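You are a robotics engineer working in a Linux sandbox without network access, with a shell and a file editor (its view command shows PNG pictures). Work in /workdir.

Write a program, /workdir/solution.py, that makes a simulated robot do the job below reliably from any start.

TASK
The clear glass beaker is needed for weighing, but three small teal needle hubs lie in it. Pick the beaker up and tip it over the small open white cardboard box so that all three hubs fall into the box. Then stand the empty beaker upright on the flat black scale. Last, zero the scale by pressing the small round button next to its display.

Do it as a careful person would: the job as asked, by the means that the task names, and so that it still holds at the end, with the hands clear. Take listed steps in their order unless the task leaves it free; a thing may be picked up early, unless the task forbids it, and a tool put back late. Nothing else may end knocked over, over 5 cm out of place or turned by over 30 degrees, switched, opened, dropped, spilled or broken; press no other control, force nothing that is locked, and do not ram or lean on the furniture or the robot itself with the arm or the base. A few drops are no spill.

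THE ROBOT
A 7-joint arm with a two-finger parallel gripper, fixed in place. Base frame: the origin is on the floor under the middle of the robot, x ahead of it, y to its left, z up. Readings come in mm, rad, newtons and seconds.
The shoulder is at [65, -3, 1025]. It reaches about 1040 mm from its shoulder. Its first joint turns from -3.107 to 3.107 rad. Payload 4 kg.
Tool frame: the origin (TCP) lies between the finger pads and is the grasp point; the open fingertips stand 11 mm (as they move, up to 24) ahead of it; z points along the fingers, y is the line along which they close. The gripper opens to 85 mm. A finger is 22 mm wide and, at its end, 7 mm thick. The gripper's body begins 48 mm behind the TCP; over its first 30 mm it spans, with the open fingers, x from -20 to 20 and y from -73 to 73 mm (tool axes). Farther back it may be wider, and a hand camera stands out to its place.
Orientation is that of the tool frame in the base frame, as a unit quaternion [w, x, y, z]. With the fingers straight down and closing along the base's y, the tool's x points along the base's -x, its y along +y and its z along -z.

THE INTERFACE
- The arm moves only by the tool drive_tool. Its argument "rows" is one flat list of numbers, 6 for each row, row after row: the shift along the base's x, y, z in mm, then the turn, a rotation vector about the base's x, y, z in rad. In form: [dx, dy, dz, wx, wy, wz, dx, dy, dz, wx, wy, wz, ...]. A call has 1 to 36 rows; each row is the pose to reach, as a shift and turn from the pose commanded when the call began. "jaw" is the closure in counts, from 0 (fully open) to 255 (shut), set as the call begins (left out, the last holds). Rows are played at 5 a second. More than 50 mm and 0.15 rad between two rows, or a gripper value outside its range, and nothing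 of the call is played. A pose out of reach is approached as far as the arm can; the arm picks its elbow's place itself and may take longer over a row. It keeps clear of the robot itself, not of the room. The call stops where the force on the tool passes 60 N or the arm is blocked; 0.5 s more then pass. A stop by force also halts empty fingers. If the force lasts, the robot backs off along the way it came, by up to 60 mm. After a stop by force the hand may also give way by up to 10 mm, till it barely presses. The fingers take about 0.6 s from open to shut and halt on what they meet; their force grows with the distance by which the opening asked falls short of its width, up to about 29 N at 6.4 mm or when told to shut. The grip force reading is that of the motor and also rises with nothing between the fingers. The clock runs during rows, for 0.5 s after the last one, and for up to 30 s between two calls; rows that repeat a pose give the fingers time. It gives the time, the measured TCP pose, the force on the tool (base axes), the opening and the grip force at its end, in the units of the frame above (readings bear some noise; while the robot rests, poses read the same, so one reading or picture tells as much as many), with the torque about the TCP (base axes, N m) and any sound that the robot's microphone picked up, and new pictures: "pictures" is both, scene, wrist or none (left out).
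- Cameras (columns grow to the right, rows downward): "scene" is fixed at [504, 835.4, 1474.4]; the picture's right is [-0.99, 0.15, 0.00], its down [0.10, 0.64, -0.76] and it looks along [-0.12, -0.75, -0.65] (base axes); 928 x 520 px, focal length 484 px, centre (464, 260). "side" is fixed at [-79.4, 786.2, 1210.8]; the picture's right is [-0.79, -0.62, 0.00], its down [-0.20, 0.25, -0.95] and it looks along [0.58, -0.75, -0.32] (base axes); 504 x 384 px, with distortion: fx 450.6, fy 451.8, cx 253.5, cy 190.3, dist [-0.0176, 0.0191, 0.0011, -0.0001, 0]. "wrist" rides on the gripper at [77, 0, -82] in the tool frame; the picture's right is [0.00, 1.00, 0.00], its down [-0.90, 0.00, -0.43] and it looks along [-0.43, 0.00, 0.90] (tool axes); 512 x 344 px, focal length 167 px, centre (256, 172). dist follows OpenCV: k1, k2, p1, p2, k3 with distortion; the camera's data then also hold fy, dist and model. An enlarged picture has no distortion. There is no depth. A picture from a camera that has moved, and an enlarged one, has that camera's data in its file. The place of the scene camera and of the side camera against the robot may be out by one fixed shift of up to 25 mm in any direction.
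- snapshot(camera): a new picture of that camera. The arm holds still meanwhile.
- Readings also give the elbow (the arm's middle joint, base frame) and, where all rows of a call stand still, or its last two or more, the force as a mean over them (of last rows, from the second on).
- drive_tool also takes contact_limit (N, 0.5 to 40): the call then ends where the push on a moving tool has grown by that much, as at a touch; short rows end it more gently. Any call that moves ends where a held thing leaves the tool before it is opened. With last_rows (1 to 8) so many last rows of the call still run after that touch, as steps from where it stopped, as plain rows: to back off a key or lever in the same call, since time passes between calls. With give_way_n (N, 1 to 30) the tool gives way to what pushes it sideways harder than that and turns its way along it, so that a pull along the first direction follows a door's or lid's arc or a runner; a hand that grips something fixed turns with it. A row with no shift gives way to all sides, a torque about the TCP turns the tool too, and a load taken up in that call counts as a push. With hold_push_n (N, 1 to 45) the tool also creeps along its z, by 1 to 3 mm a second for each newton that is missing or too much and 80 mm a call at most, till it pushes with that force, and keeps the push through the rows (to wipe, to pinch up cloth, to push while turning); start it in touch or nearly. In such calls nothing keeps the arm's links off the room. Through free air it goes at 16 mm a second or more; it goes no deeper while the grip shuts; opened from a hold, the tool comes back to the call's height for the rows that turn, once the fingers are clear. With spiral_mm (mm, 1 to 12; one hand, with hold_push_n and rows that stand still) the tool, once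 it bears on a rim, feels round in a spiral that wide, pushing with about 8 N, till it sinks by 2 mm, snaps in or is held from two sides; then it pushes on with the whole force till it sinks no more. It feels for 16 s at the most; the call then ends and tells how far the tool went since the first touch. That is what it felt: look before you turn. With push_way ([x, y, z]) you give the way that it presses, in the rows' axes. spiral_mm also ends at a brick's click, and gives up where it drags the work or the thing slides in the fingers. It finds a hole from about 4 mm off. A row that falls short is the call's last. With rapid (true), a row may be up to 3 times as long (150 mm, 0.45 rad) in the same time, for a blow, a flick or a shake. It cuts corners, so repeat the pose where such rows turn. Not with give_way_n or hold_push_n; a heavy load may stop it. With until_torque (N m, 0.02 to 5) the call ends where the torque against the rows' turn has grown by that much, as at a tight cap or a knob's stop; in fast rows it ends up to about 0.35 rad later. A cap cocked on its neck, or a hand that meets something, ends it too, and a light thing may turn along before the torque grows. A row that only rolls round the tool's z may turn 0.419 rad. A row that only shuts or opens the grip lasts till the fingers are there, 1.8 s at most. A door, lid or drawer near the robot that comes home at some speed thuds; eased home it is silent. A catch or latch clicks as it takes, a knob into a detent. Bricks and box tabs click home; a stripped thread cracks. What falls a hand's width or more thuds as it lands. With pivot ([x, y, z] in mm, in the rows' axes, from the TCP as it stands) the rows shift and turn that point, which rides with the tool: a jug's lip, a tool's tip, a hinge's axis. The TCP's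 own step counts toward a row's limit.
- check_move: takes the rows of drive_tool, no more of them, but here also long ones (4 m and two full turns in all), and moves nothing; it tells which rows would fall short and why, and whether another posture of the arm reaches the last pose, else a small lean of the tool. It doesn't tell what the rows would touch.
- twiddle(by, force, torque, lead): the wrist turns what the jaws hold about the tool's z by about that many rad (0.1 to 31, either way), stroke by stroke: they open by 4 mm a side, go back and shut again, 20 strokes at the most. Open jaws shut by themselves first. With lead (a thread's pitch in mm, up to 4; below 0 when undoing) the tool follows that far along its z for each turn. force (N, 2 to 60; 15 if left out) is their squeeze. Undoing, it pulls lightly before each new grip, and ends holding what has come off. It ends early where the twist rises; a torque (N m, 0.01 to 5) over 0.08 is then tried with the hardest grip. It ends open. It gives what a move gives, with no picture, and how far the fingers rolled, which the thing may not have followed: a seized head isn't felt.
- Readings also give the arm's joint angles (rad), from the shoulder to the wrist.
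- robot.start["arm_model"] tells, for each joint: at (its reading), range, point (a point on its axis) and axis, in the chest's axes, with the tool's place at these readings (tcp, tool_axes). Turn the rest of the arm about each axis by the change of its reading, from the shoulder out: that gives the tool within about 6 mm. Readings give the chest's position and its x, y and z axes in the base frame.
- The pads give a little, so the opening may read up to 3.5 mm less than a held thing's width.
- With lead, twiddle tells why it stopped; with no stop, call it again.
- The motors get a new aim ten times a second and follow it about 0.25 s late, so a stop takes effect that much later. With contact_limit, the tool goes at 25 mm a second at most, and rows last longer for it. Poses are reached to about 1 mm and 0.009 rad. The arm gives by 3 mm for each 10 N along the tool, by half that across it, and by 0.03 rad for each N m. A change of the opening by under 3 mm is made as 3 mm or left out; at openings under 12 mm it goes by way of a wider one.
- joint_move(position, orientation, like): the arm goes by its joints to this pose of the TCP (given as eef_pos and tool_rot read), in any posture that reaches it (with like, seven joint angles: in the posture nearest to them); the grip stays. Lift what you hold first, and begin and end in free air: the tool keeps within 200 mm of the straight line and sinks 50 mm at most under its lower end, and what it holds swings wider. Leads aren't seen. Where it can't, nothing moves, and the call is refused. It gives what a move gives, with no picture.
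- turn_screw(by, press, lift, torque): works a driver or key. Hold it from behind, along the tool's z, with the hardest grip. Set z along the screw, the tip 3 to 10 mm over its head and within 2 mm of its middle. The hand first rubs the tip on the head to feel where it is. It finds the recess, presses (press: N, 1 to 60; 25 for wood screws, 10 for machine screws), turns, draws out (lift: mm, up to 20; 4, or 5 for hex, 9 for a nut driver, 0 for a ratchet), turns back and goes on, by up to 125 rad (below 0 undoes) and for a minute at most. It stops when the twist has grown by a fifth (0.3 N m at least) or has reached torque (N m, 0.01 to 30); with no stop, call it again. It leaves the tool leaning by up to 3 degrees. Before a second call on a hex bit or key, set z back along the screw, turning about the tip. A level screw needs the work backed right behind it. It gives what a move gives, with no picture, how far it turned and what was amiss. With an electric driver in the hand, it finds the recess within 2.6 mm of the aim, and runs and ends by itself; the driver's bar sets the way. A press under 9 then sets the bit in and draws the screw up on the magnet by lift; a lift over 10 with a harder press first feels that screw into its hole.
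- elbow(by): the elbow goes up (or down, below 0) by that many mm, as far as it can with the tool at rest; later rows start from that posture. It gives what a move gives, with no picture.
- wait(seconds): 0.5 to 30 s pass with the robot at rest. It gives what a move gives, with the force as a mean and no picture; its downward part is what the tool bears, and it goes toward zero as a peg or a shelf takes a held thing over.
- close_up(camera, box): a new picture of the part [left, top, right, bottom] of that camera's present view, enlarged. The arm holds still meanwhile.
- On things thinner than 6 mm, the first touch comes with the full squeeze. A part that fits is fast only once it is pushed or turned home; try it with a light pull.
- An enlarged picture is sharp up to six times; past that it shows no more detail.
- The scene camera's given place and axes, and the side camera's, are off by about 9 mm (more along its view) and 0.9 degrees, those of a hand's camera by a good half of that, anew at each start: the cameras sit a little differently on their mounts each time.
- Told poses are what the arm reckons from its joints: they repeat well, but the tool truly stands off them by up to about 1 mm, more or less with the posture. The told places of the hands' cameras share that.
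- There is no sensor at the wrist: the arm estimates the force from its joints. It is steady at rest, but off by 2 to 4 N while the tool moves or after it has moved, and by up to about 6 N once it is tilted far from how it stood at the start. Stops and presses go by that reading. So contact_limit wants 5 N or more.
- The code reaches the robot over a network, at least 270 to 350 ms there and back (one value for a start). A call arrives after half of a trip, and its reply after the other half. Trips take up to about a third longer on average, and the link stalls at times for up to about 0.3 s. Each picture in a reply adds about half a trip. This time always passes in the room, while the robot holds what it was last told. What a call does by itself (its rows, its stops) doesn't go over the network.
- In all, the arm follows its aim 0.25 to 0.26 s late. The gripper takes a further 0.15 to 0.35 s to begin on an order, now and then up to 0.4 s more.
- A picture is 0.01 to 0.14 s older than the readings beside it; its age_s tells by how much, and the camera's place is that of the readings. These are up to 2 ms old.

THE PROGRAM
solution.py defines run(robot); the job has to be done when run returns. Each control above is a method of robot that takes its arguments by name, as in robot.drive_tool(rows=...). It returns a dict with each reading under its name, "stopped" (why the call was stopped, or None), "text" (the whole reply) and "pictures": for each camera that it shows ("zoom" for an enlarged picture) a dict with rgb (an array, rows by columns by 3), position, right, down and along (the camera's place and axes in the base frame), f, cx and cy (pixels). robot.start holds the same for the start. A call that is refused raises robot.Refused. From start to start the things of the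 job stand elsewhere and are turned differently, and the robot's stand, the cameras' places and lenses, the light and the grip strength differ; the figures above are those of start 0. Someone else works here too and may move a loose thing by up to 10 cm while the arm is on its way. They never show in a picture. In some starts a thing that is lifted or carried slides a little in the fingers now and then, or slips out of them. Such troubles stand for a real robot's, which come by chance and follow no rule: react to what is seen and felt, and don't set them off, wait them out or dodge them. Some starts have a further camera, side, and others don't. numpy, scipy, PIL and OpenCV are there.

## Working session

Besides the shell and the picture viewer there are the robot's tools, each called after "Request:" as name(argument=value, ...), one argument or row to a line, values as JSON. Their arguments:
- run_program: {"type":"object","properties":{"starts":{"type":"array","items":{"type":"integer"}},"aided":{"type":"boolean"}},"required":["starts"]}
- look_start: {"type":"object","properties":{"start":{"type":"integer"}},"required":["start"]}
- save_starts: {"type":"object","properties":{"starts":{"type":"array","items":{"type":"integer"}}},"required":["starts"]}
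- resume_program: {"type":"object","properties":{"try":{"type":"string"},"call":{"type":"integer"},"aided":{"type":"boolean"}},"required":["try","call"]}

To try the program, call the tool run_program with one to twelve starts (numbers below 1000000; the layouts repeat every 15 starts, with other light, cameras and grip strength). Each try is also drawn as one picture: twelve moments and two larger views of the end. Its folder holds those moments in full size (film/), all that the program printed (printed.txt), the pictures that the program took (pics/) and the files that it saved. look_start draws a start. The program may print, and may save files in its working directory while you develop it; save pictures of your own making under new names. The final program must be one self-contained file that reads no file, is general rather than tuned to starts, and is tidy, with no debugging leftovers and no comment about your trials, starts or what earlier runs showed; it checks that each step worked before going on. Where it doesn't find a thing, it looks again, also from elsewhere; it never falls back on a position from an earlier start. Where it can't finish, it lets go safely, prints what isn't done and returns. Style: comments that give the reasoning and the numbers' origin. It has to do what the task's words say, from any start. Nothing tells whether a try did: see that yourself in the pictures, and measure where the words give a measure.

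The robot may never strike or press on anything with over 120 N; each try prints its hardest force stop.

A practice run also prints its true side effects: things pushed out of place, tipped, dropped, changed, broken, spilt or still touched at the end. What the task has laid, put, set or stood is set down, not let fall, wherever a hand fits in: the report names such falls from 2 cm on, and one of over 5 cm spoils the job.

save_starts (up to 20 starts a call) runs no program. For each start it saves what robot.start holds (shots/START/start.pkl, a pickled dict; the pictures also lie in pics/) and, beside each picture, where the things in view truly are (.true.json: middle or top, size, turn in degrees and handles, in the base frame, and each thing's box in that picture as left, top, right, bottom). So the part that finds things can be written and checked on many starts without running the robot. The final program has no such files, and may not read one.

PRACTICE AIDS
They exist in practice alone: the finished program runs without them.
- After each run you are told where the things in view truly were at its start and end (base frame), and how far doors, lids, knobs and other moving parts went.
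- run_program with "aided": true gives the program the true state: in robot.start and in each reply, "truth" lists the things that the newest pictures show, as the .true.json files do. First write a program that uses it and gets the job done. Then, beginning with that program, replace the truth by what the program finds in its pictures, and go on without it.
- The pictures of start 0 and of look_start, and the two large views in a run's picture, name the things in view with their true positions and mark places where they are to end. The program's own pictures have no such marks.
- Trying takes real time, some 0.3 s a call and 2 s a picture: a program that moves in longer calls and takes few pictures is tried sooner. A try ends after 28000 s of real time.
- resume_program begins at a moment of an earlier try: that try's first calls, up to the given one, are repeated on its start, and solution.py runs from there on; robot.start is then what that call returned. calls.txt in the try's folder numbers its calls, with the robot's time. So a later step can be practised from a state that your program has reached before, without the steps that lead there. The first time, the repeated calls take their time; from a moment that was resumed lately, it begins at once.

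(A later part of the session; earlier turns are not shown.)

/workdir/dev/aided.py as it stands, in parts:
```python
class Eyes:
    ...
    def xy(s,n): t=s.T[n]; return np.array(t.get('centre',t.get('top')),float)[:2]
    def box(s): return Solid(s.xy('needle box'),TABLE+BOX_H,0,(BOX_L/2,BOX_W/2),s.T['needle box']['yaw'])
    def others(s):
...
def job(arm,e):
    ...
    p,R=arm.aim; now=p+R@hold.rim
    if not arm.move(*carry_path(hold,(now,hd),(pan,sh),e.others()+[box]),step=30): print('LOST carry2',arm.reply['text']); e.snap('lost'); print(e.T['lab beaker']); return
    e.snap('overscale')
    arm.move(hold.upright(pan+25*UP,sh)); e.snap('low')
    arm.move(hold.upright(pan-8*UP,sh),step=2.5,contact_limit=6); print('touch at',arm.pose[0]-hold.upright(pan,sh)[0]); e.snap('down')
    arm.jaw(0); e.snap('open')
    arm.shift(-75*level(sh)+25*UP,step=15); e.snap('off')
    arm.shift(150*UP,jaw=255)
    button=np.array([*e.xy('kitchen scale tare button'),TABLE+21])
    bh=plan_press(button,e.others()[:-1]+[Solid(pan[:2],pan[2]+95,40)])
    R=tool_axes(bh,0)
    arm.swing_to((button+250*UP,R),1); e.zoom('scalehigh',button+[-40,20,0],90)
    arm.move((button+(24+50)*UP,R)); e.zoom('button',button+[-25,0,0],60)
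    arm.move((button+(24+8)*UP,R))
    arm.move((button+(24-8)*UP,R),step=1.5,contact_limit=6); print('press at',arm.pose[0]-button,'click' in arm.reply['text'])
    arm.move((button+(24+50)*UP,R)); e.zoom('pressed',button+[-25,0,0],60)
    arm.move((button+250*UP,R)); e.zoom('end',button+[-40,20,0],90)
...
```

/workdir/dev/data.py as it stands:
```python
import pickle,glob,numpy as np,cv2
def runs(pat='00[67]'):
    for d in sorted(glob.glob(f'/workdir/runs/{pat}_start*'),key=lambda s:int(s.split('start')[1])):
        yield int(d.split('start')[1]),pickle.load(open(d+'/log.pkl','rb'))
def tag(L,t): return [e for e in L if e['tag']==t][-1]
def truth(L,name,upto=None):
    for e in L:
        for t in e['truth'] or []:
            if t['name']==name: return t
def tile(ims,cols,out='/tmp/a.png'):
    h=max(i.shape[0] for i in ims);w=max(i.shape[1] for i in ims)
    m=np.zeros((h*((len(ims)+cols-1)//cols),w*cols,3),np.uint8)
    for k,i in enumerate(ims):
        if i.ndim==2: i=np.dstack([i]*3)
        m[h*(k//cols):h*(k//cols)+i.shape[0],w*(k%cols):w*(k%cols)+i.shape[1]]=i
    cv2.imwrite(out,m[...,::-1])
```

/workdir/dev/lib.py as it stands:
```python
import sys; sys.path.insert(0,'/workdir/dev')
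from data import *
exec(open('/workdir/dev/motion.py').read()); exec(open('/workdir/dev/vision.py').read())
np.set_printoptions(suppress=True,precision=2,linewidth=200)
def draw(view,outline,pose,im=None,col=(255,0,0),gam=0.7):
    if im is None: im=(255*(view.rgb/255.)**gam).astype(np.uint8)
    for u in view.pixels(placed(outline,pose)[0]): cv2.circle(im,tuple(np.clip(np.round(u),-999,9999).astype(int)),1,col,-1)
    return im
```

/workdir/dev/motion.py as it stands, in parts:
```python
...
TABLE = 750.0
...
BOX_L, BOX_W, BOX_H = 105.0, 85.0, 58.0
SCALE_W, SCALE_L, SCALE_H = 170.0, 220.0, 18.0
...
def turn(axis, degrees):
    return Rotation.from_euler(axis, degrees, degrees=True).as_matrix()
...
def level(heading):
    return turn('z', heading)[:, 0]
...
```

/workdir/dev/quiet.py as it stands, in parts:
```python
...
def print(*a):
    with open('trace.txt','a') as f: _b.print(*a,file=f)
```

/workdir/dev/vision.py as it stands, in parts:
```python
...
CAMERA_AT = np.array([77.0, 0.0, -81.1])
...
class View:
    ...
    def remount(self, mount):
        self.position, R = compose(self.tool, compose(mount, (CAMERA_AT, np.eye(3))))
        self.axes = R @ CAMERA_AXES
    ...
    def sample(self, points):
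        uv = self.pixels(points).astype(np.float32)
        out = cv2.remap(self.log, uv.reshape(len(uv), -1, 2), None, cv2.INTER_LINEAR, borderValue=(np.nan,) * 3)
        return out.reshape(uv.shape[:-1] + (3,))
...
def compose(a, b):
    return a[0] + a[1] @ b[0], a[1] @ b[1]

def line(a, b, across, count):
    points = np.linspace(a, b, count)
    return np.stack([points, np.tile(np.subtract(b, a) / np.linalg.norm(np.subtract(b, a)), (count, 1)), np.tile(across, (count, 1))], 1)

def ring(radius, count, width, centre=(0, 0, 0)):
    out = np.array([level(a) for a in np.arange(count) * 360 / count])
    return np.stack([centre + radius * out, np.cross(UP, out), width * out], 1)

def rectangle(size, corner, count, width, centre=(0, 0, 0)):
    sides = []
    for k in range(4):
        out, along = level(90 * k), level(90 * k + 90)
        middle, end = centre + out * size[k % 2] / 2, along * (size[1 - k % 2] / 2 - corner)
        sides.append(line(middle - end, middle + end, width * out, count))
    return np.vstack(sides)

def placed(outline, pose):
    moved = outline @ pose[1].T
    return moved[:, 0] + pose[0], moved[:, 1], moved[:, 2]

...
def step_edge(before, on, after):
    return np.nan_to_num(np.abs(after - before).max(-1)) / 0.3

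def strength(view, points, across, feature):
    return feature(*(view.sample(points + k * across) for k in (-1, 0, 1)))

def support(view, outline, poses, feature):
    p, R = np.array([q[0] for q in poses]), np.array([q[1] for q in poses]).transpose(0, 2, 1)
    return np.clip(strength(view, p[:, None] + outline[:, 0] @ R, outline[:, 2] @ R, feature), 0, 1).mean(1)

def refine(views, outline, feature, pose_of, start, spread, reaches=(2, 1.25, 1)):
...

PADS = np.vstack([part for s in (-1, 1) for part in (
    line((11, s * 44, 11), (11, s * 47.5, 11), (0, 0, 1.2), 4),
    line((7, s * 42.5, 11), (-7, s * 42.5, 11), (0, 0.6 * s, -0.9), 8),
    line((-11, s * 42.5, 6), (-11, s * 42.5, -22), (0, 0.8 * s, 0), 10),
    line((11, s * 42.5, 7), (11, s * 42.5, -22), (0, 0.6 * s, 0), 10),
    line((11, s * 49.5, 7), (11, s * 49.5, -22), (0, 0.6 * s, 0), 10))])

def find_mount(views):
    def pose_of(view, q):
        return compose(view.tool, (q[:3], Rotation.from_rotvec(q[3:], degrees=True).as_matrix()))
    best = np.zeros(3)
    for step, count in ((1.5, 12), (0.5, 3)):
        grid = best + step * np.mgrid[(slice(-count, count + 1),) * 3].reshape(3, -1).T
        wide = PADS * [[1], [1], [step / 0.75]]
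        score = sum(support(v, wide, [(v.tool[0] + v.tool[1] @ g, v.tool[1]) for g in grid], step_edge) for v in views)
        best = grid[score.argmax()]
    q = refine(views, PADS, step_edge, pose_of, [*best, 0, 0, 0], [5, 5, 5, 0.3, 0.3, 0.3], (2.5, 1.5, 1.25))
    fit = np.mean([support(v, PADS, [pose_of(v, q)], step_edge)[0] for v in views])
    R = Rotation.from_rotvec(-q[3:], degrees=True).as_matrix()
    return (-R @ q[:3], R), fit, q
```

View /tmp/a.png

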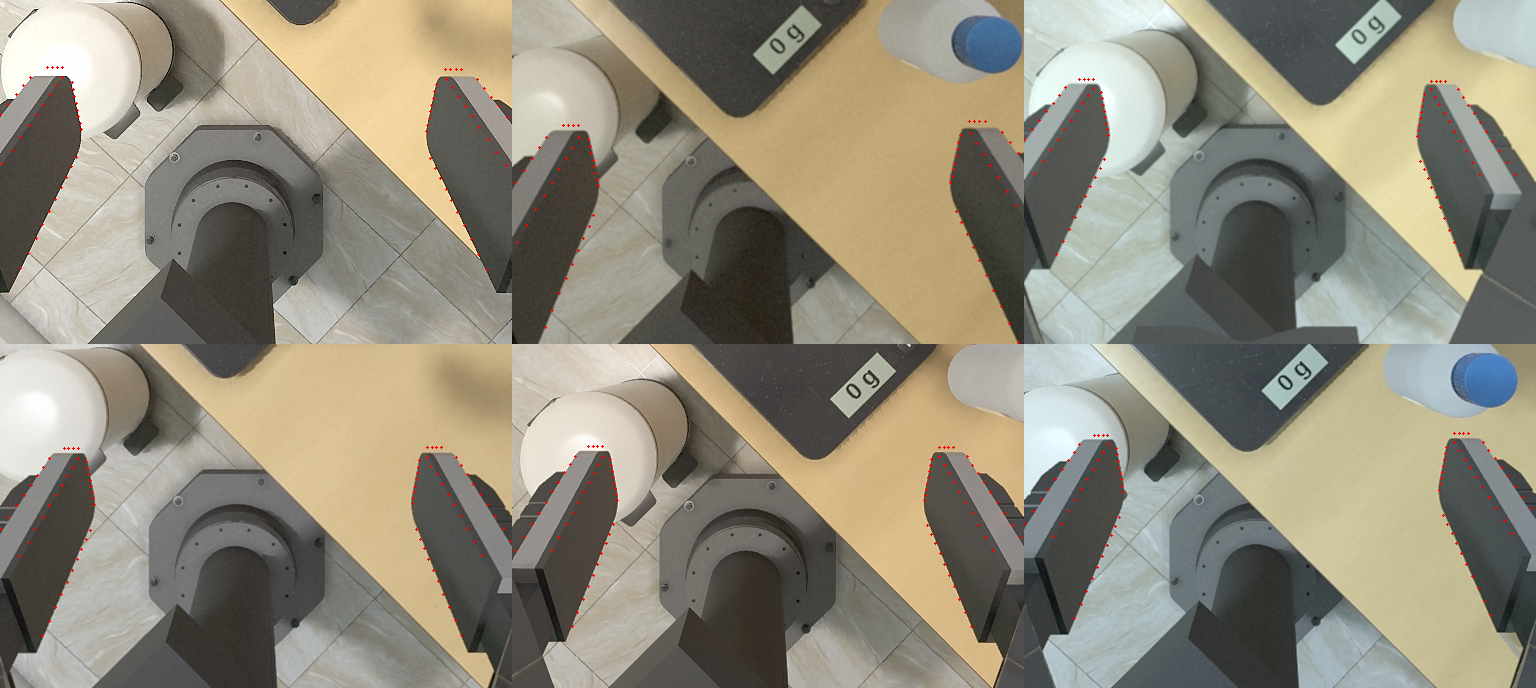

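```bash
cd /workdir; cat > /tmp/g.py <<'EOF'
exec(open('dev/lib.py').read())
M=pickle.load(open('/tmp/mounts.pkl','rb')); TM={}; offs=[]
def mk(q):
    R=Rotation.from_rotvec(q[3:6],degrees=True).as_matrix(); return q[:3]+CAMERA_AT-R@CAMERA_AT,R
for n,L in runs():
    b=np.array(truth(L,'lab beaker')['centre'][:2]+[845.])
    data=[]
    for tg in ('survey1','survey2','above','pre','at'):
        v=View(tag(L,tg)['pic'],M[n]); RIM=ring(34.7,60,2.5)
        g=b+np.mgrid[-16:16.1:1.5,-16:16.1:1.5,-8:8.1:4].reshape(3,-1).T
        s=support(v,RIM,[(x,np.eye(3)) for x in g],dark_line)
        r=refine([v],RIM,dark_line,lambda v,q:(q,np.eye(3)),g[s.argmax()],[20,20,20])
        data.append((v,(r-v.position)@v.axes))
    def f(q):
        out=[]
        for v,c in data:
            v.remount(mk(q)); d=(b-v.position)@v.axes; D=np.linalg.norm(c)
            out+= list((d[:2]/d[2]-c[:2]/c[2])*c[2]/0.8)+[(np.linalg.norm(d)-D*q[6])/(0.6+(D/200)**2*1.5)]
        return np.r_[out,q[:3]/6,q[3:6]/0.4]
    r=least_squares(f,[0,0,0,0,0,0,1],loss='soft_l1'); q=r.x; TM[n]=mk(q)
    print(n,q[:6],round(q[6],4),round(np.std(r.fun),2))
    o=np.arange(-3,3.01,0.1); S=0
    for k in range(3):
        v=View(tag(L,f'fingers{k}')['pic'],TM[n]); P,A,C=placed(PADS,v.tool); U=C/np.linalg.norm(C,axis=1,keepdims=True)
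        S=S+np.minimum(strength(v,P[:,None]+o[:,None]*U[:,None],0.4*U[:,None],step_edge),3)
    offs.append(o[S.argmax(1)])
offs=np.array(offs); pickle.dump(TM,open('/tmp/tm.pkl','wb'))
i=0
for s in (-1,1):
    for c in (4,8,10,10,10):
        print(s,np.median(offs[:,i:i+c],0),np.std(np.median(offs[:,i:i+c],1)).round(2)); i+=c
EOF
python3 /tmp/g.py
```

```text
1 [ 0.33 -0.05 -2.53 -0.06  0.08  0.13] 0.9956 1.84
2 [-8.55  0.96  7.93  0.04 -0.   -0.09] 0.9944 0.67
3 [-8.55  0.95  6.82  0.06 -0.05  0.37] 0.9881 1.06
4 [-0.66  2.01 10.48  0.27  0.31  0.4 ] 1.0 0.92
5 [-1.66  0.7  -0.27  0.73  0.01 -0.02] 0.9997 0.74
6 [ 3.94 -1.7   5.73 -0.22 -0.05  0.03] 0.9936 0.68
7 [ 1.68  6.67 -2.89  0.04 -0.15 -0.11] 0.9859 1.41
8 [-3.08  1.95 12.7  -0.12  0.16 -0.  ] 1.003 0.69
9 [ 1.69  2.98 -1.77  0.35 -0.03 -0.09] 0.9924 1.11
10 [ 4.05  2.16  3.72  0.16 -0.09  0.04] 0.9897 0.82
11 [-7.66 -2.93 -0.08  0.14 -0.14  0.29] 0.9959 0.82
12 [-8.57  0.32  9.04  0.09 -0.1  -0.35] 1.001 0.67
13 [ 7.85  0.71 -0.57  0.12 -0.03 -0.38] 1.0011 0.81
14 [ 2.27  2.23 -4.72  0.31  0.19  0.08] 0.9932 0.78
15 [ 1.4   0.98 -1.43  0.56  0.09  0.59] 0.9944 0.85
16 [ 3.32 -2.21 -6.19  0.32  0.2   0.3 ] 1.0146 1.14
17 [-1.29 -1.58 10.31 -0.07  0.01  0.24] 0.9787 0.84
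18 [ 0.47 -4.3  -5.15  0.04 -0.09  0.02] 0.9824 0.79
19 [ 0.03  0.74 -1.71  0.    0.18 -0.47] 0.9938 0.77
20 [-3.3  -0.47  1.24 -0.02  0.13 -0.18] 1.004 0.59
-1 [-1.2  -1.15 -1.2  -1.15] 1.56
-1 [-0.95 -1.2  -1.45 -1.4  -1.4  -1.35 -1.4  -1.35] 1.66
-1 [-0.85 -0.8  -0.85 -0.85 -0.95 -0.95 -1.   -1.   -1.15 -1.05] 1.71
-1 [-0.05 -0.1   0.4   0.55  0.7   0.45  0.35  0.25 -0.15 -0.25] 1.2
-1 [-1.35 -1.75 -1.   -1.25 -0.65 -1.85 -1.95 -2.05 -2.75 -3.  ] 1.25
1 [-1.1  -1.25 -1.   -1.  ] 1.22
1 [0.45 0.4  0.25 0.45 0.2  0.25 0.3  0.55] 1.64
1 [1.25 1.3  1.3  1.3  1.25 1.2  1.2  1.25 1.25 1.35] 1.72
1 [ 0.35 -0.2   0.75  2.45  2.7   2.65  2.7   1.95  0.9   0.75] 1.39
1 [-0.95 -0.95  0.7   1.1  -0.25 -0.95 -1.05 -2.75 -2.95 -3.  ] 1.99
```

```bash
cd /workdir; python3 - <<'EOF'
s=open('dev/vision.py').read()
a=s.index('PADS = ')
s=s[:a]+'''PADS = np.vstack([part for s in (-1, 1) for part in (
    line((10.5, s * 44, 10.3), (10.5, s * 47.5, 10.3), (0, 0, 1.2), 6),
    line((6, s * 42.6, 11), (-6, s * 42.6, 11), (0, 0.6 * s, -0.9), 8),
    line((-11, s * 42.6, 6), (-11, s * 42.6, -22), (0, 0.8 * s, 0), 12),
    line((11, s * 42.6, 6), (11, s * 42.6, -22), (0, 0.6 * s, 0), 8),
    line((11, s * 49.1, 6), (11, s * 49.1, -10), (0, 0.6 * s, 0), 6))])

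def find_mount(views):
    def pose_of(view, shift):
        return compose(view.tool, (shift, np.eye(3)))
    best = np.zeros(3)
    for step, count in ((1.5, 14), (0.5, 3)):
        grid = best + step * np.mgrid[(slice(-count, count + 1),) * 3].reshape(3, -1).T
        wide = PADS * [[1], [1], [max(1, step / 0.75)]]
        score = sum(support(v, wide, [pose_of(v, g) for g in grid], step_edge) for v in views)
        best = grid[score.argmax()]
    q = refine(views, PADS, step_edge, pose_of, best, 5, (2.5, 1.5, 1.25))
    fit = np.mean([support(v, PADS, [pose_of(v, q)], step_edge)[0] for v in views])
    return (-q, np.eye(3)), fit, q
'''
open('dev/vision.py','w').write(s)
EOF
cat > /tmp/f.py <<'EOF'
exec(open('dev/lib.py').read())
M={};offs=[];E=[]
RIM=ring(34.7,60,2.5)
for n,L in runs():
    V=[View(tag(L,f'fingers{k}')['pic']) for k in range(3)]
    t=time.time(); mount,fit,q=find_mount(V); M[n]=mount; t=time.time()-t
    b=np.array(truth(L,'lab beaker')['centre'][:2]+[845.])
    errs=[]
    for tg in ('survey1','survey2','above','pre','at'):
        v=View(tag(L,tg)['pic'],mount)
        g=b+np.mgrid[-6:6.1:1,-6:6.1:1,-8:8.1:2].reshape(3,-1).T
        s=support(v,RIM,[(x,np.eye(3)) for x in g],dark_line)
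        r=refine([v],RIM,dark_line,lambda v,q:(q,np.eye(3)),g[s.argmax()],[20,20,20])
        errs.append((r-b)@v.tool[1])
    E.append(errs)
    print(n,q,round(fit,2),*np.round(errs,1))
    o=np.arange(-2,2.01,0.05); S=0
    for v in V:
        v.remount(mount); P,A,C=placed(PADS,v.tool); U=C/np.linalg.norm(C,axis=1,keepdims=True)
        S=S+np.minimum(strength(v,P[:,None]+o[:,None]*U[:,None],0.25*U[:,None],step_edge),3)
    offs.append(o[S.argmax(1)])
offs=np.array(offs);i=0
for s in (-1,1):
    for c in (6,8,12,8,6):
        print(s,np.median(offs[:,i:i+c],0),np.std(np.median(offs[:,i:i+c],1)).round(2)); i+=c
print(np.mean(E,0),np.std(E,0))
pickle.dump(M,open('/tmp/mounts.pkl','wb')); print(t)
EOF
python3 /tmp/f.py
```

```text
1 [ 0.01 -1.83  0.94] 0.83 [-3.8 -2.9 15.6] [-2.7 -1.7  7.4] [-2.7  2.3  5.1] [-0.7  1.7  1.2] [-1.1  2.9  2.2]
2 [ 9.1  -0.53 -7.21] 0.82 [-1.7  0.7  3.8] [-4.4 -1.5  8.8] [-2.1 -0.9  1.1] [-1.  -0.5 -0.4] [-0.5 -0.3  0. ]
3 [ 7.51 -2.34 -5.69] 0.79 [1.9 3.1 7.9] [-3.9  3.1 10. ] [-0.7  2.1  1.7] [-0.3  1.8 -0.1] [-0.2  1.7  1. ]
4 [ -0.38   1.77 -13.86] 0.77 [-5.3 -1.2 10. ] [-3.7 -3.8  8. ] [-1.4 -3.4  5.1] [ 0.4 -3.2  2.5] [ 1.  -2.4  2.5]
5 [1.89 1.73 0.93] 0.88 [-1.   0.8  6.5] [-0.3  4.1  5.9] [-2.4 -0.3  2.2] [-1.5 -0.9  0.9] [-0.9 -1.5  1. ]
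6 [-4.43  1.09 -6.8 ] 0.91 [-2.1 -1.9 10.1] [-0.6 -1.6  5.8] [-1.7  0.4  4.1] [-0.1  0.4  1.8] [-0.4  0.7  2.4]
7 [-0.23 -4.6   2.5 ] 0.92 [-4.6  2.1 10.1] [-5.5 -4.3 12. ] [-2.5 -2.6  2.9] [-2.3 -2.5  2.5] [-0.7 -2.1  0.3]
8 [  4.13  -1.38 -13.35] 0.77 [-3.4 -1.8  6.1] [-1.7 -2.6  5.1] [-1.9 -1.3  0.7] [-1.4 -0.9  0.3] [-1.1 -0.5  0.7]
9 [-1.57 -0.97  0.19] 0.89 [-3.5  1.4 10.5] [-2.3 -0.2 12.1] [-2.2 -1.1  4.9] [-1.  -1.6  4.2] [-0.5 -2.1  2.7]
10 [-3.75 -0.67 -2.61] 0.9 [-5.6  0.9  8.8] [-0.9 -2.8  3.8] [-2.4 -1.3  2.4] [-1.3 -1.4  0.2] [-1.4 -1.3  0.4]
11 [6.54 4.63 0.08] 0.85 [ 2.1 -1.3  5.2] [-0.3  1.7 11.2] [-0.8 -0.5  4.2] [ 0.6 -1.2  0.9] [ 0.6 -1.2  1.8]
12 [ 9.25 -2.17 -9.4 ] 0.78 [-2.2  3.   2.4] [-4.  -1.   5.8] [-0.8  1.2  1.2] [-0.9  2.2  0.6] [-0.7  1.5  0.8]
13 [-6.18  0.78  0.7 ] 0.91 [-4.5  0.   3.8] [-5.3 -4.3  8.1] [-2.8 -2.1  0.7] [-2.  -1.7 -0.2] [-1.6 -1.5  0.2]
14 [-1.62  0.67  5.13] 0.89 [-2.3 -0.9  2.2] [-1.1  0.7  6.3] [-3.9 -1.9  2.6] [-1.5 -2.6  0.1] [-1.5 -2.4  1.2]
15 [-0.45  2.26  1.87] 0.85 [-6.2  3.9  7.5] [-8.6 -3.4 10.9] [-3.7 -0.4  2.4] [-2.1 -1.6  1.2] [-1.3 -1.8  0.7]
16 [-1.34  1.08  4.08] 0.89 [-7.9  1.6 13.4] [-4.4  4.6  0.9] [-3.9  3.4  2.4] [-2.4  2.3  1.1] [-2.   2.1  1.9]
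17 [ 1.61  0.59 -7.48] 0.84 [-1.5  3.4  6.4] [-7.1 -1.   9.7] [-3.8  1.4  1.8] [-2.4  1.1 -0.2] [-1.7  1.2 -0.5]
18 [0.   2.27 9.25] 0.86 [-0.   4.6  5.4] [-6.1  1.7  8.3] [-2.1  2.5 -0.6] [-1.9  2.6 -1.8] [-1.8  2.4 -1. ]
19 [-1.02  0.59 -0.67] 0.9 [-7.5 -3.6 13.1] [ 0.3 -3.8  5.9] [-1.2 -2.4  4.7] [-0.1 -1.8  3.6] [ 0.1 -1.3  3.3]
20 [ 2.67  1.53 -1.24] 0.9 [ 0.4 -2.3  2.4] [-1.  -0.6  5.3] [-1.  -1.6  1.6] [ 0.1 -1.7 -0.4] [ 0.3 -1.2  0.3]
-1 [-1.17 -1.07 -1.07 -1.12 -1.15 -1.15] 0.52
-1 [-0.4  -0.4  -0.37 -0.4  -0.4  -0.4  -0.42 -0.42] 0.3
-1 [0.1  0.1  0.1  0.05 0.1  0.1  0.05 0.1  0.05 0.05 0.03 0.  ] 0.05
-1 [1.43 1.5  1.45 1.5  1.45 1.45 1.43 1.38] 0.23
-1 [-0.02 -0.02  0.18  0.13  0.1   0.1 ] 0.43
1 [-1.1  -0.82 -0.85 -0.85 -0.85 -0.85] 0.41
1 [-0.55 -0.52 -0.55 -0.55 -0.5  -0.52 -0.5  -0.5 ] 0.25
1 [ 0.05  0.05  0.03  0.05  0.05  0.03  0.    0.    0.03  0.    0.   -0.05] 0.06
1 [1.3  1.35 1.35 1.35 1.38 1.3  1.25 1.2 ] 0.14
1 [ 0.   -0.02  0.1   0.05  0.03  0.  ] 0.2
[[-2.92  0.49  7.57]
 [-3.18 -0.84  7.57]
 [-2.21 -0.33  2.57]
 [-1.09 -0.48  0.9 ]
 [-0.76 -0.36  1.09]] [[2.77 2.34 3.76]
 [2.46 2.67 2.84]
 [1.02 1.87 1.61]
 [0.93 1.77 1.41]
 [0.8  1.7  1.1 ]]
2.8453707695007324
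```

```bash
cd /workdir; python3 - <<'EOF'
s=open('dev/vision.py').read()
s=s.replace("line((10.5, s * 44, 10.3), (10.5, s * 47.5, 10.3)","line((10.5, s * 44.5, 9.3), (10.5, s * 47.5, 9.3)")
s=s.replace("line((6, s * 42.6, 11), (-6, s * 42.6, 11)","line((6, s * 42.6, 11.6), (-6, s * 42.6, 11.6)")
s=s.replace("line((11, s * 42.6, 6), (11, s * 42.6, -22)","line((11, s * 44, 6), (11, s * 44, -22)")
open('dev/vision.py','w').write(s)
EOF
sed -i 's/ring(34.7/ring(34.3/' /tmp/f.py; python3 /tmp/f.py | cut -c1-32,70-200 | head -20;  python3 /tmp/f.py | tail -20
```

```text
1 [-0.15 -1.89  0.97] 0.95 [-1.7.3  2.9] [ 0.1  1.8 -0.6] [-0.3  3.   1.2]
2 [ 9.25 -0.52 -7.05] 0.87 [-1.1.9 -1. ] [-0.7 -0.5 -2.2] [-0.2 -0.4 -1. ]
3 [ 7.48 -2.42 -5.79] 0.89 [2.2 -0.2] [ 0.2  1.9 -1.7] [0.3 1.8 0.3]
4 [ -0.33   1.7  -13.68] 0.82 [- -3.3  2.9] [ 0.9 -3.1  0.7] [ 1.6 -2.4  1.6]
5 [1.94 1.74 1.16] 0.97 [-0.9  1-0.1] [-0.9 -0.9 -1.1] [-0.4 -1.5 -0.1]
6 [-4.26  1.08 -6.66] 0.96 [-1. .4  1.9] [ 0.3  0.4 -0.1] [0.  0.7 1.4]
7 [-0.28 -4.62  3.1 ] 0.99 [-3.2.5  0. ] [-1.7 -2.4  0.1] [-0.  -2.  -1.2]
8 [  4.3   -1.42 -13.53] 0.8 [-2-1.2 -1.1] [-1.1 -0.8 -1.1] [-0.7 -0.4  0.2]
9 [-1.59 -0.92  0.68] 0.98 [-2.4.1  2.3] [-0.4 -1.7  1.9] [ 0.1 -2.1  1.4]
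10 [-3.74 -0.72 -2.36] 0.98 [-3.1.2  0. ] [-0.7 -1.3 -1.8] [-0.7 -1.2 -0.6]
11 [6.53 4.55 0.55] 0.94 [ 2.1 -.6] [ 1.1 -1.2 -1.3] [ 1.1 -1.1  0.5]
12 [ 9.42 -2.15 -9.11] 0.8 [-1. .1 -1.1] [-0.6  2.2 -1.4] [-0.5  1.6 -0.2]
13 [-6.    0.79  1.06] 0.97 [-3.2.1 -1.8] [-1.5 -1.8 -2.3] [-1.1 -1.5 -1.1]
14 [-1.64  0.62  5.52] 0.98 [-2.1.9  0. ] [-0.8 -2.6 -2.4] [-0.8 -2.3 -0.1]
15 [-0.48  2.17  2.05] 0.98 [-4.0.3  0.1] [-1.6 -1.5 -0.8] [-0.7 -1.7 -0.4]
16 [-1.31  1.05  4.13] 0.97 [-5.3.4  0.1] [-1.8  2.3 -0.7] [-1.4  2.1  0.9]
17 [ 1.63  0.52 -7.51] 0.9 [-0.7.5 -0.2] [-1.9  1.1 -1.9] [-1.1  1.2 -1.2]
18 [0.14 2.28 9.59] 0.97 [0.2 3..2] [-1.4  2.5 -4. ] [-1.3  2.4 -2.3]
19 [-1.    0.53 -0.45] 0.99 [-5.2.4  2.4] [ 0.4 -1.7  1.6] [ 0.7 -1.3  2.2]
20 [ 2.77  1.47 -1.31] 0.96 [ 0.1.5 -0.4] [ 0.5 -1.7 -2.1] [ 0.7 -1.2 -0.4]
-1 [-0.22 -0.22 -0.2  -0.25 -0.25 -0.25] 0.37
-1 [-0.02 -0.1  -0.07 -0.1  -0.1  -0.15 -0.1  -0.07] 0.23
-1 [ 0.05  0.05  0.05  0.    0.03  0.    0.    0.03  0.   -0.02 -0.07 -0.07] 0.07
-1 [ 0.    0.    0.    0.    0.   -0.05 -0.05 -0.12] 0.24
-1 [-0.1  -0.05  0.13  0.05  0.05  0.05] 0.39
1 [0.03 0.08 0.08 0.03 0.03 0.03] 0.54
1 [-0.1  -0.12 -0.12 -0.07 -0.1  -0.1  -0.07 -0.05] 0.25
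1 [ 0.1   0.08  0.1   0.08  0.05  0.05  0.05  0.03  0.03  0.    0.   -0.02] 0.1
1 [-0.05 -0.02 -0.05  0.   -0.05 -0.05 -0.1  -0.15] 0.07
1 [0.   0.   0.05 0.1  0.05 0.  ] 0.22
[[-1.92  0.2   3.61]
 [-2.13  0.03  3.65]
 [-0.71 -0.3   0.25]
 [-0.58 -0.45 -1.06]
 [-0.24 -0.32  0.05]] [[2.13 1.91 4.09]
 [2.04 2.38 3.05]
 [0.96 1.85 1.57]
 [0.91 1.75 1.37]
 [0.79 1.69 1.11]]
2.915088176727295
```

```bash
cd /workdir; cat > /tmp/r.py <<'EOF'
exec(open('dev/lib.py').read())
M=pickle.load(open('/tmp/mounts.pkl','rb'))
def rect(v,c,z,hx,hy,mm):
    g=np.stack(np.meshgrid(np.arange(-hx,hx,mm)+c[0],np.arange(hy,-hy,-mm)+c[1]),-1); g=np.dstack([g,np.full(g.shape[:2],z)])
    return np.clip(np.nan_to_num(np.exp(v.sample(g))-12),0,255).astype(np.uint8)
A=[];B=[];C=[];acc=[]
for n,L in runs():
    bt=truth(L,'kitchen scale tare button')['centre']; c=np.array(bt[:2])+[-55,86]
    A.append(rect(View(tag(L,'survey0')['pic'],M[n]),c,768,110,130,1.4))
    B.append(rect(View(tag(L,'button_z')['pic'],M[n]),c+[10,-86],768,75,30,0.5))
    acc.append(rect(View(tag(L,'pressed_z')['pic'],M[n]),c+[0,-86],768,100,40,0.25))
    C.append(rect(View(tag(L,'survey2')['pic'],M[n]),truth(L,'needle box')['centre'],808,80,80,1.03))
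tile(A,10,'/tmp/1.png');tile(B,5,'/tmp/2.png');tile(C,10,'/tmp/3.png')
m=np.median(acc,0).astype(np.uint8)
for x in range(0,800,40): cv2.line(m,(x,0),(x,12),(255,0,0),1); cv2.putText(m,str(x//4-100),(x,25),0,0.35,(255,0,0))
for y in range(0,320,40): cv2.line(m,(0,y),(12,y),(255,0,0),1); cv2.putText(m,str(40-y//4-86),(14,y),0,0.35,(255,0,0))
ims=[cv2.imread(f'/tmp/{k}.png')[...,::-1] for k in (1,2,3)]+[m]
W=max(i.shape[1] for i in ims)
cv2.imwrite('/tmp/a.png',np.vstack([np.pad(i,((0,0),(0,W-i.shape[1]),(0,0))) for i in ims])[...,::-1])
EOF
python3 /tmp/r.py
```

```text
(no output)
```

View /tmp/a.png

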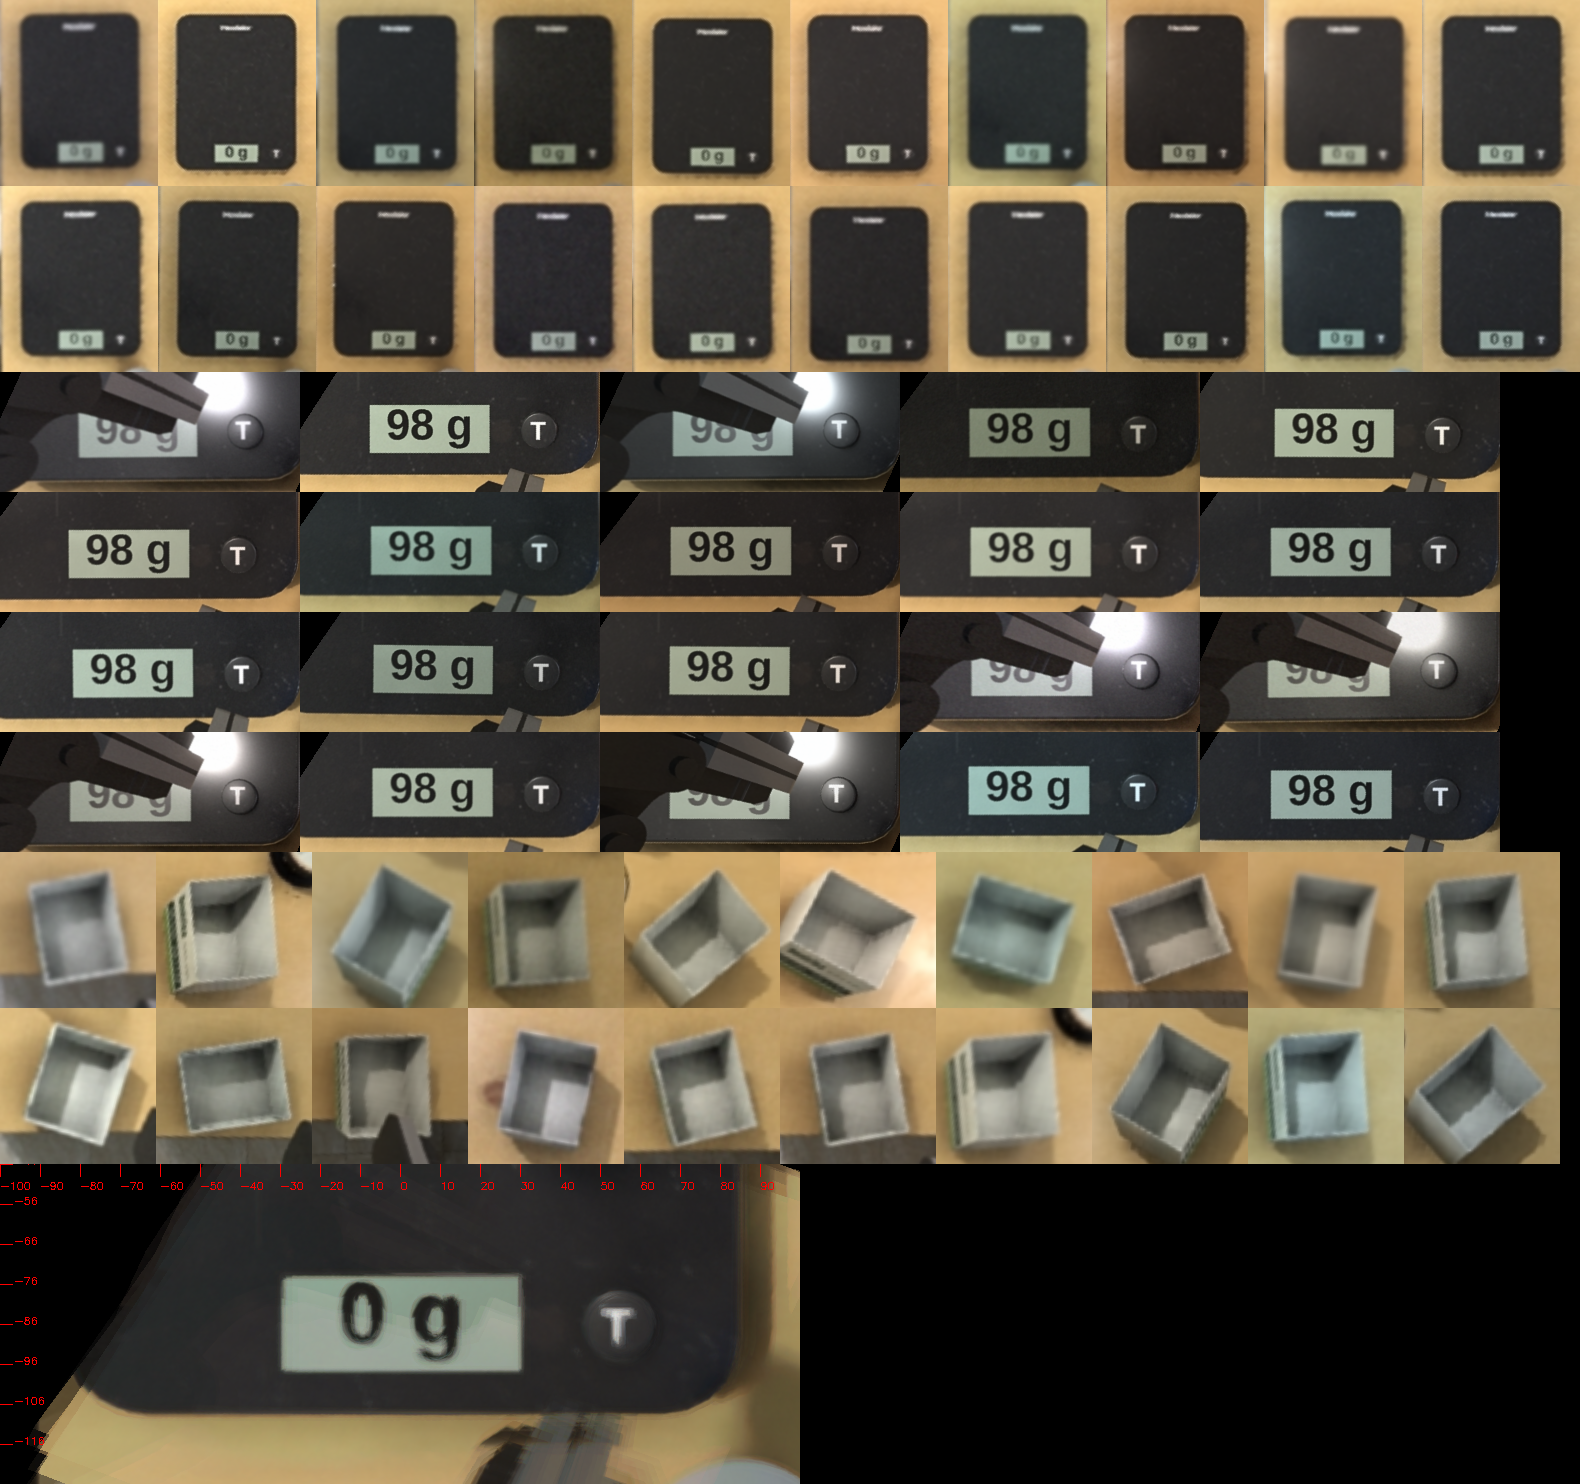

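```bash
cd /workdir; cat >> dev/vision.py <<'EOF'

def level_grid(middle, half, z, cell):
    nx, ny = (int(h / cell) for h in half)
    x, y = np.meshgrid(middle[0] + cell * np.arange(-nx, nx + 1), middle[1] + cell * np.arange(-ny, ny + 1), indexing='ij')
    return np.dstack([x, y, np.full(x.shape, float(z))])

def lying(q, z):
    return np.array([q[0], q[1], z]), turn('z', q[2] if len(q) > 2 else 0)

def search(views, parts, z, middle, half, yaws, cell):
    rim = int(max(np.linalg.norm(outline[:, 0], axis=1).max() for outline, _ in parts) / cell) + 2
    grid = level_grid(middle, np.add(half, rim * cell), z, cell)
    nx, ny = np.subtract(grid.shape[:2], 2 * rim)
    maps, best = {}, (-1.0, None)
    for yaw in yaws:
        scores = np.ones((len(views), nx, ny), np.float32)
        for outline, feature in parts:
            total = np.zeros_like(scores)
            for point, _, across in zip(*placed(outline, (0, turn('z', yaw)))):
                width, way = round(np.linalg.norm(across), 1), int(np.degrees(np.arctan2(across[1], across[0])) // 15 % 12)
                if (feature, width, way) not in maps:
                    maps[feature, width, way] = np.array([np.clip(strength(v, grid, width * level(15 * way + 7.5), feature), 0, 1) for v in views])
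                i, j = rim + np.round(point[:2] / cell).astype(int)
                total += maps[feature, width, way][:, i:i + nx, j:j + ny]
            scores *= total / len(outline)
        score = np.sort(scores, 0)[-2:].mean(0)
        i, j = np.unravel_index(score.argmax(), score.shape)
        if score[i, j] > best[0]:
            best = score[i, j], np.array([*grid[rim + i, rim + j, :2], yaw])
            DEBUG['map'] = score
    return best
DEBUG={}

def warmth(colour):
    return colour[..., 0] - colour[..., 2]

def wood_warmth(view):
    return np.nanpercentile(warmth(view.sample(level_grid((600, 100), (150, 200), TABLE, 5))), 65)

def grey_test(wood):
    def grey(before, on, after):
        return np.nan_to_num(wood - 0.2 - warmth(on)) / 0.15
    return grey

def card_edge(before, on, after):
    light = np.nan_to_num(on.mean(-1) - np.maximum(before.mean(-1), after.mean(-1))) / 0.15
    return np.maximum(step_edge(before, on, after), light)

def patch(size, count):
    return np.vstack([line((-size[0] / 2, y, 0), (size[0] / 2, y, 0), (0, 1, 0), count) for y in np.linspace(-size[1] / 2, size[1] / 2, count)])

RIM = ring(34.3, 48, 2.5)
BOX_RIM = rectangle((BOX_L - 1, BOX_W - 1), 6, 10, 3.0)
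BOX_INSIDE = patch((BOX_L - 16, BOX_W - 16), 4)
SCALE_RIM = rectangle((SCALE_W, SCALE_L), 25, 8, 4.0)
DISPLAY = rectangle((60, 24), 4, 5, 2.5, (0, -86, 0))
SCALE_INSIDE = patch((SCALE_W - 24, SCALE_L - 24), 4)
EOF
cat > /tmp/t.py <<'EOF'
exec(open('dev/lib.py').read())
M=pickle.load(open('/tmp/mounts.pkl','rb'))
def second(ex):
    m=DEBUG['map'].copy(); i,j=np.unravel_index(m.argmax(),m.shape); m[max(0,i-ex):i+ex,max(0,j-ex):j+ex]=0; return m.max()
for n,L in runs():
    V=[View(tag(L,f'survey{k}')['pic'],M[n]) for k in range(3)]
    wood=wood_warmth(V[1]); grey=grey_test(wood)
    t=time.time(); s,q=search(V,[(RIM*[[1],[1],[1.6]],dark_line)],845,(620,50),(330,330),[0],2.0); t1=time.time()-t
    out=f"{n} wood {wood:.2f} beaker {s:.2f}/{second(10):.2f} {q[:2]-truth(L,'lab beaker')['centre'][:2]}"
    t=time.time(); s,q=search(V,[(BOX_RIM,card_edge),(BOX_INSIDE,grey)],808,(650,50),(330,330),range(0,180,5),3.0); t2=time.time()-t
    T=truth(L,'needle box'); out+=f" box {s:.2f}/{second(15):.2f} {q[:2]-T['centre'][:2]} {(q[2]-T['yaw']+90)%180-90}"
    t=time.time(); s,q=search(V,[(SCALE_RIM,step_edge),(DISPLAY,step_edge),(SCALE_INSIDE,grey)],768,(550,250),(250,400),range(0,360,5),3.0); t3=time.time()-t
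    T=truth(L,'kitchen scale pan'); out+=f" scale {s:.2f}/{second(15):.2f} {q[:2]-T['top'][:2]+[0,18]} {q[2]}"
    print(out)
print(t1,t2,t3)
EOF
python3 /tmp/t.py
```

```text
1 wood 0.48 beaker 0.37/0.36 [ 4. -2.] box 0.76/0.57 [4. 1.] 0.0 scale 0.91/0.22 [1. 2.] 0.0
2 wood 0.58 beaker 0.78/0.34 [0. 1.] box 0.82/0.59 [2. 1.] 0.0 scale 0.99/0.27 [-1.  2.] 0.0
3 wood 0.46 beaker 0.75/0.39 [ 3. -1.] box 0.91/0.54 [ 1. -2.] 0.0 scale 0.72/0.19 [ 1. -4.] 0.0
4 wood 0.64 beaker 0.64/0.37 [ 1. -1.] box 0.80/0.59 [ 1. -3.] 1.0 scale 0.89/0.24 [ 0. -1.] 0.0
5 wood 0.61 beaker 0.73/0.35 [ 0. -1.] box 0.75/0.57 [-1. -7.] -1.0 scale 0.77/0.28 [ 2. -4.] 0.0
6 wood 0.60 beaker 0.78/0.37 [0. 2.] box 0.66/0.54 [ -73. -146.] -61.0 scale 0.99/0.23 [-2.  3.] 0.0
7 wood 0.43 beaker 0.61/0.39 [-1.  2.] box 0.85/0.61 [ 3. -1.] -2.0 scale 0.95/0.21 [1. 1.] 0.0
8 wood 0.67 beaker 0.68/0.35 [-3.  2.] box 0.96/0.48 [0. 2.] 0.0 scale 0.95/0.21 [0. 2.] 0.0
9 wood 0.59 beaker 0.44/0.40 [1. 2.] box 0.92/0.57 [ 2. -4.] 0.0 scale 0.71/0.19 [ 0. -1.] 0.0
10 wood 0.53 beaker 0.73/0.41 [-1.  0.] box 0.91/0.53 [2. 0.] -1.0 scale 0.92/0.22 [1. 0.] 0.0
11 wood 0.52 beaker 0.77/0.41 [2. 2.] box 0.92/0.52 [3. 1.] -1.0 scale 0.90/0.21 [1. 1.] 0.0
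12 wood 0.53 beaker 0.64/0.39 [-1.  0.] box 0.86/0.58 [ 0. -1.] 1.0 scale 0.97/0.23 [1. 1.] 0.0
13 wood 0.62 beaker 0.73/0.40 [-3.  2.] box 0.85/0.65 [-2. -1.] -2.0 scale 0.97/0.21 [-2.  1.] 0.0
14 wood 0.49 beaker 0.63/0.40 [-3.  0.] box 0.93/0.61 [ 2. -3.] -3.0 scale 0.88/0.23 [ 1. -1.] 0.0
15 wood 0.57 beaker 0.60/0.39 [ 0. -3.] box 0.90/0.63 [ 2. -2.] 1.0 scale 0.64/0.20 [ 1. -4.] 0.0
16 wood 0.57 beaker 0.44/0.40 [ 0. -4.] box 0.86/0.60 [ 1. -8.] 0.0 scale 0.74/0.20 [ -2. -10.] 0.0
17 wood 0.56 beaker 0.65/0.36 [ 0. -1.] box 0.82/0.58 [ 2. -2.] 0.0 scale 0.91/0.25 [ 2. -1.] 0.0
18 wood 0.56 beaker 0.84/0.38 [ 1. -3.] box 0.97/0.54 [ 1. -2.] 0.0 scale 0.97/0.22 [ 1. -1.] 0.0
19 wood 0.37 beaker 0.67/0.37 [-1.  3.] box 0.85/0.57 [1. 0.] 1.0 scale 0.94/0.22 [0. 2.] 0.0
20 wood 0.46 beaker 0.79/0.35 [0. 3.] box 0.79/0.50 [ 2. -1.] -1.0 scale 1.00/0.28 [-1.  2.] 0.0
1.3886330127716064 1.4500865936279297 2.77559757232666
```

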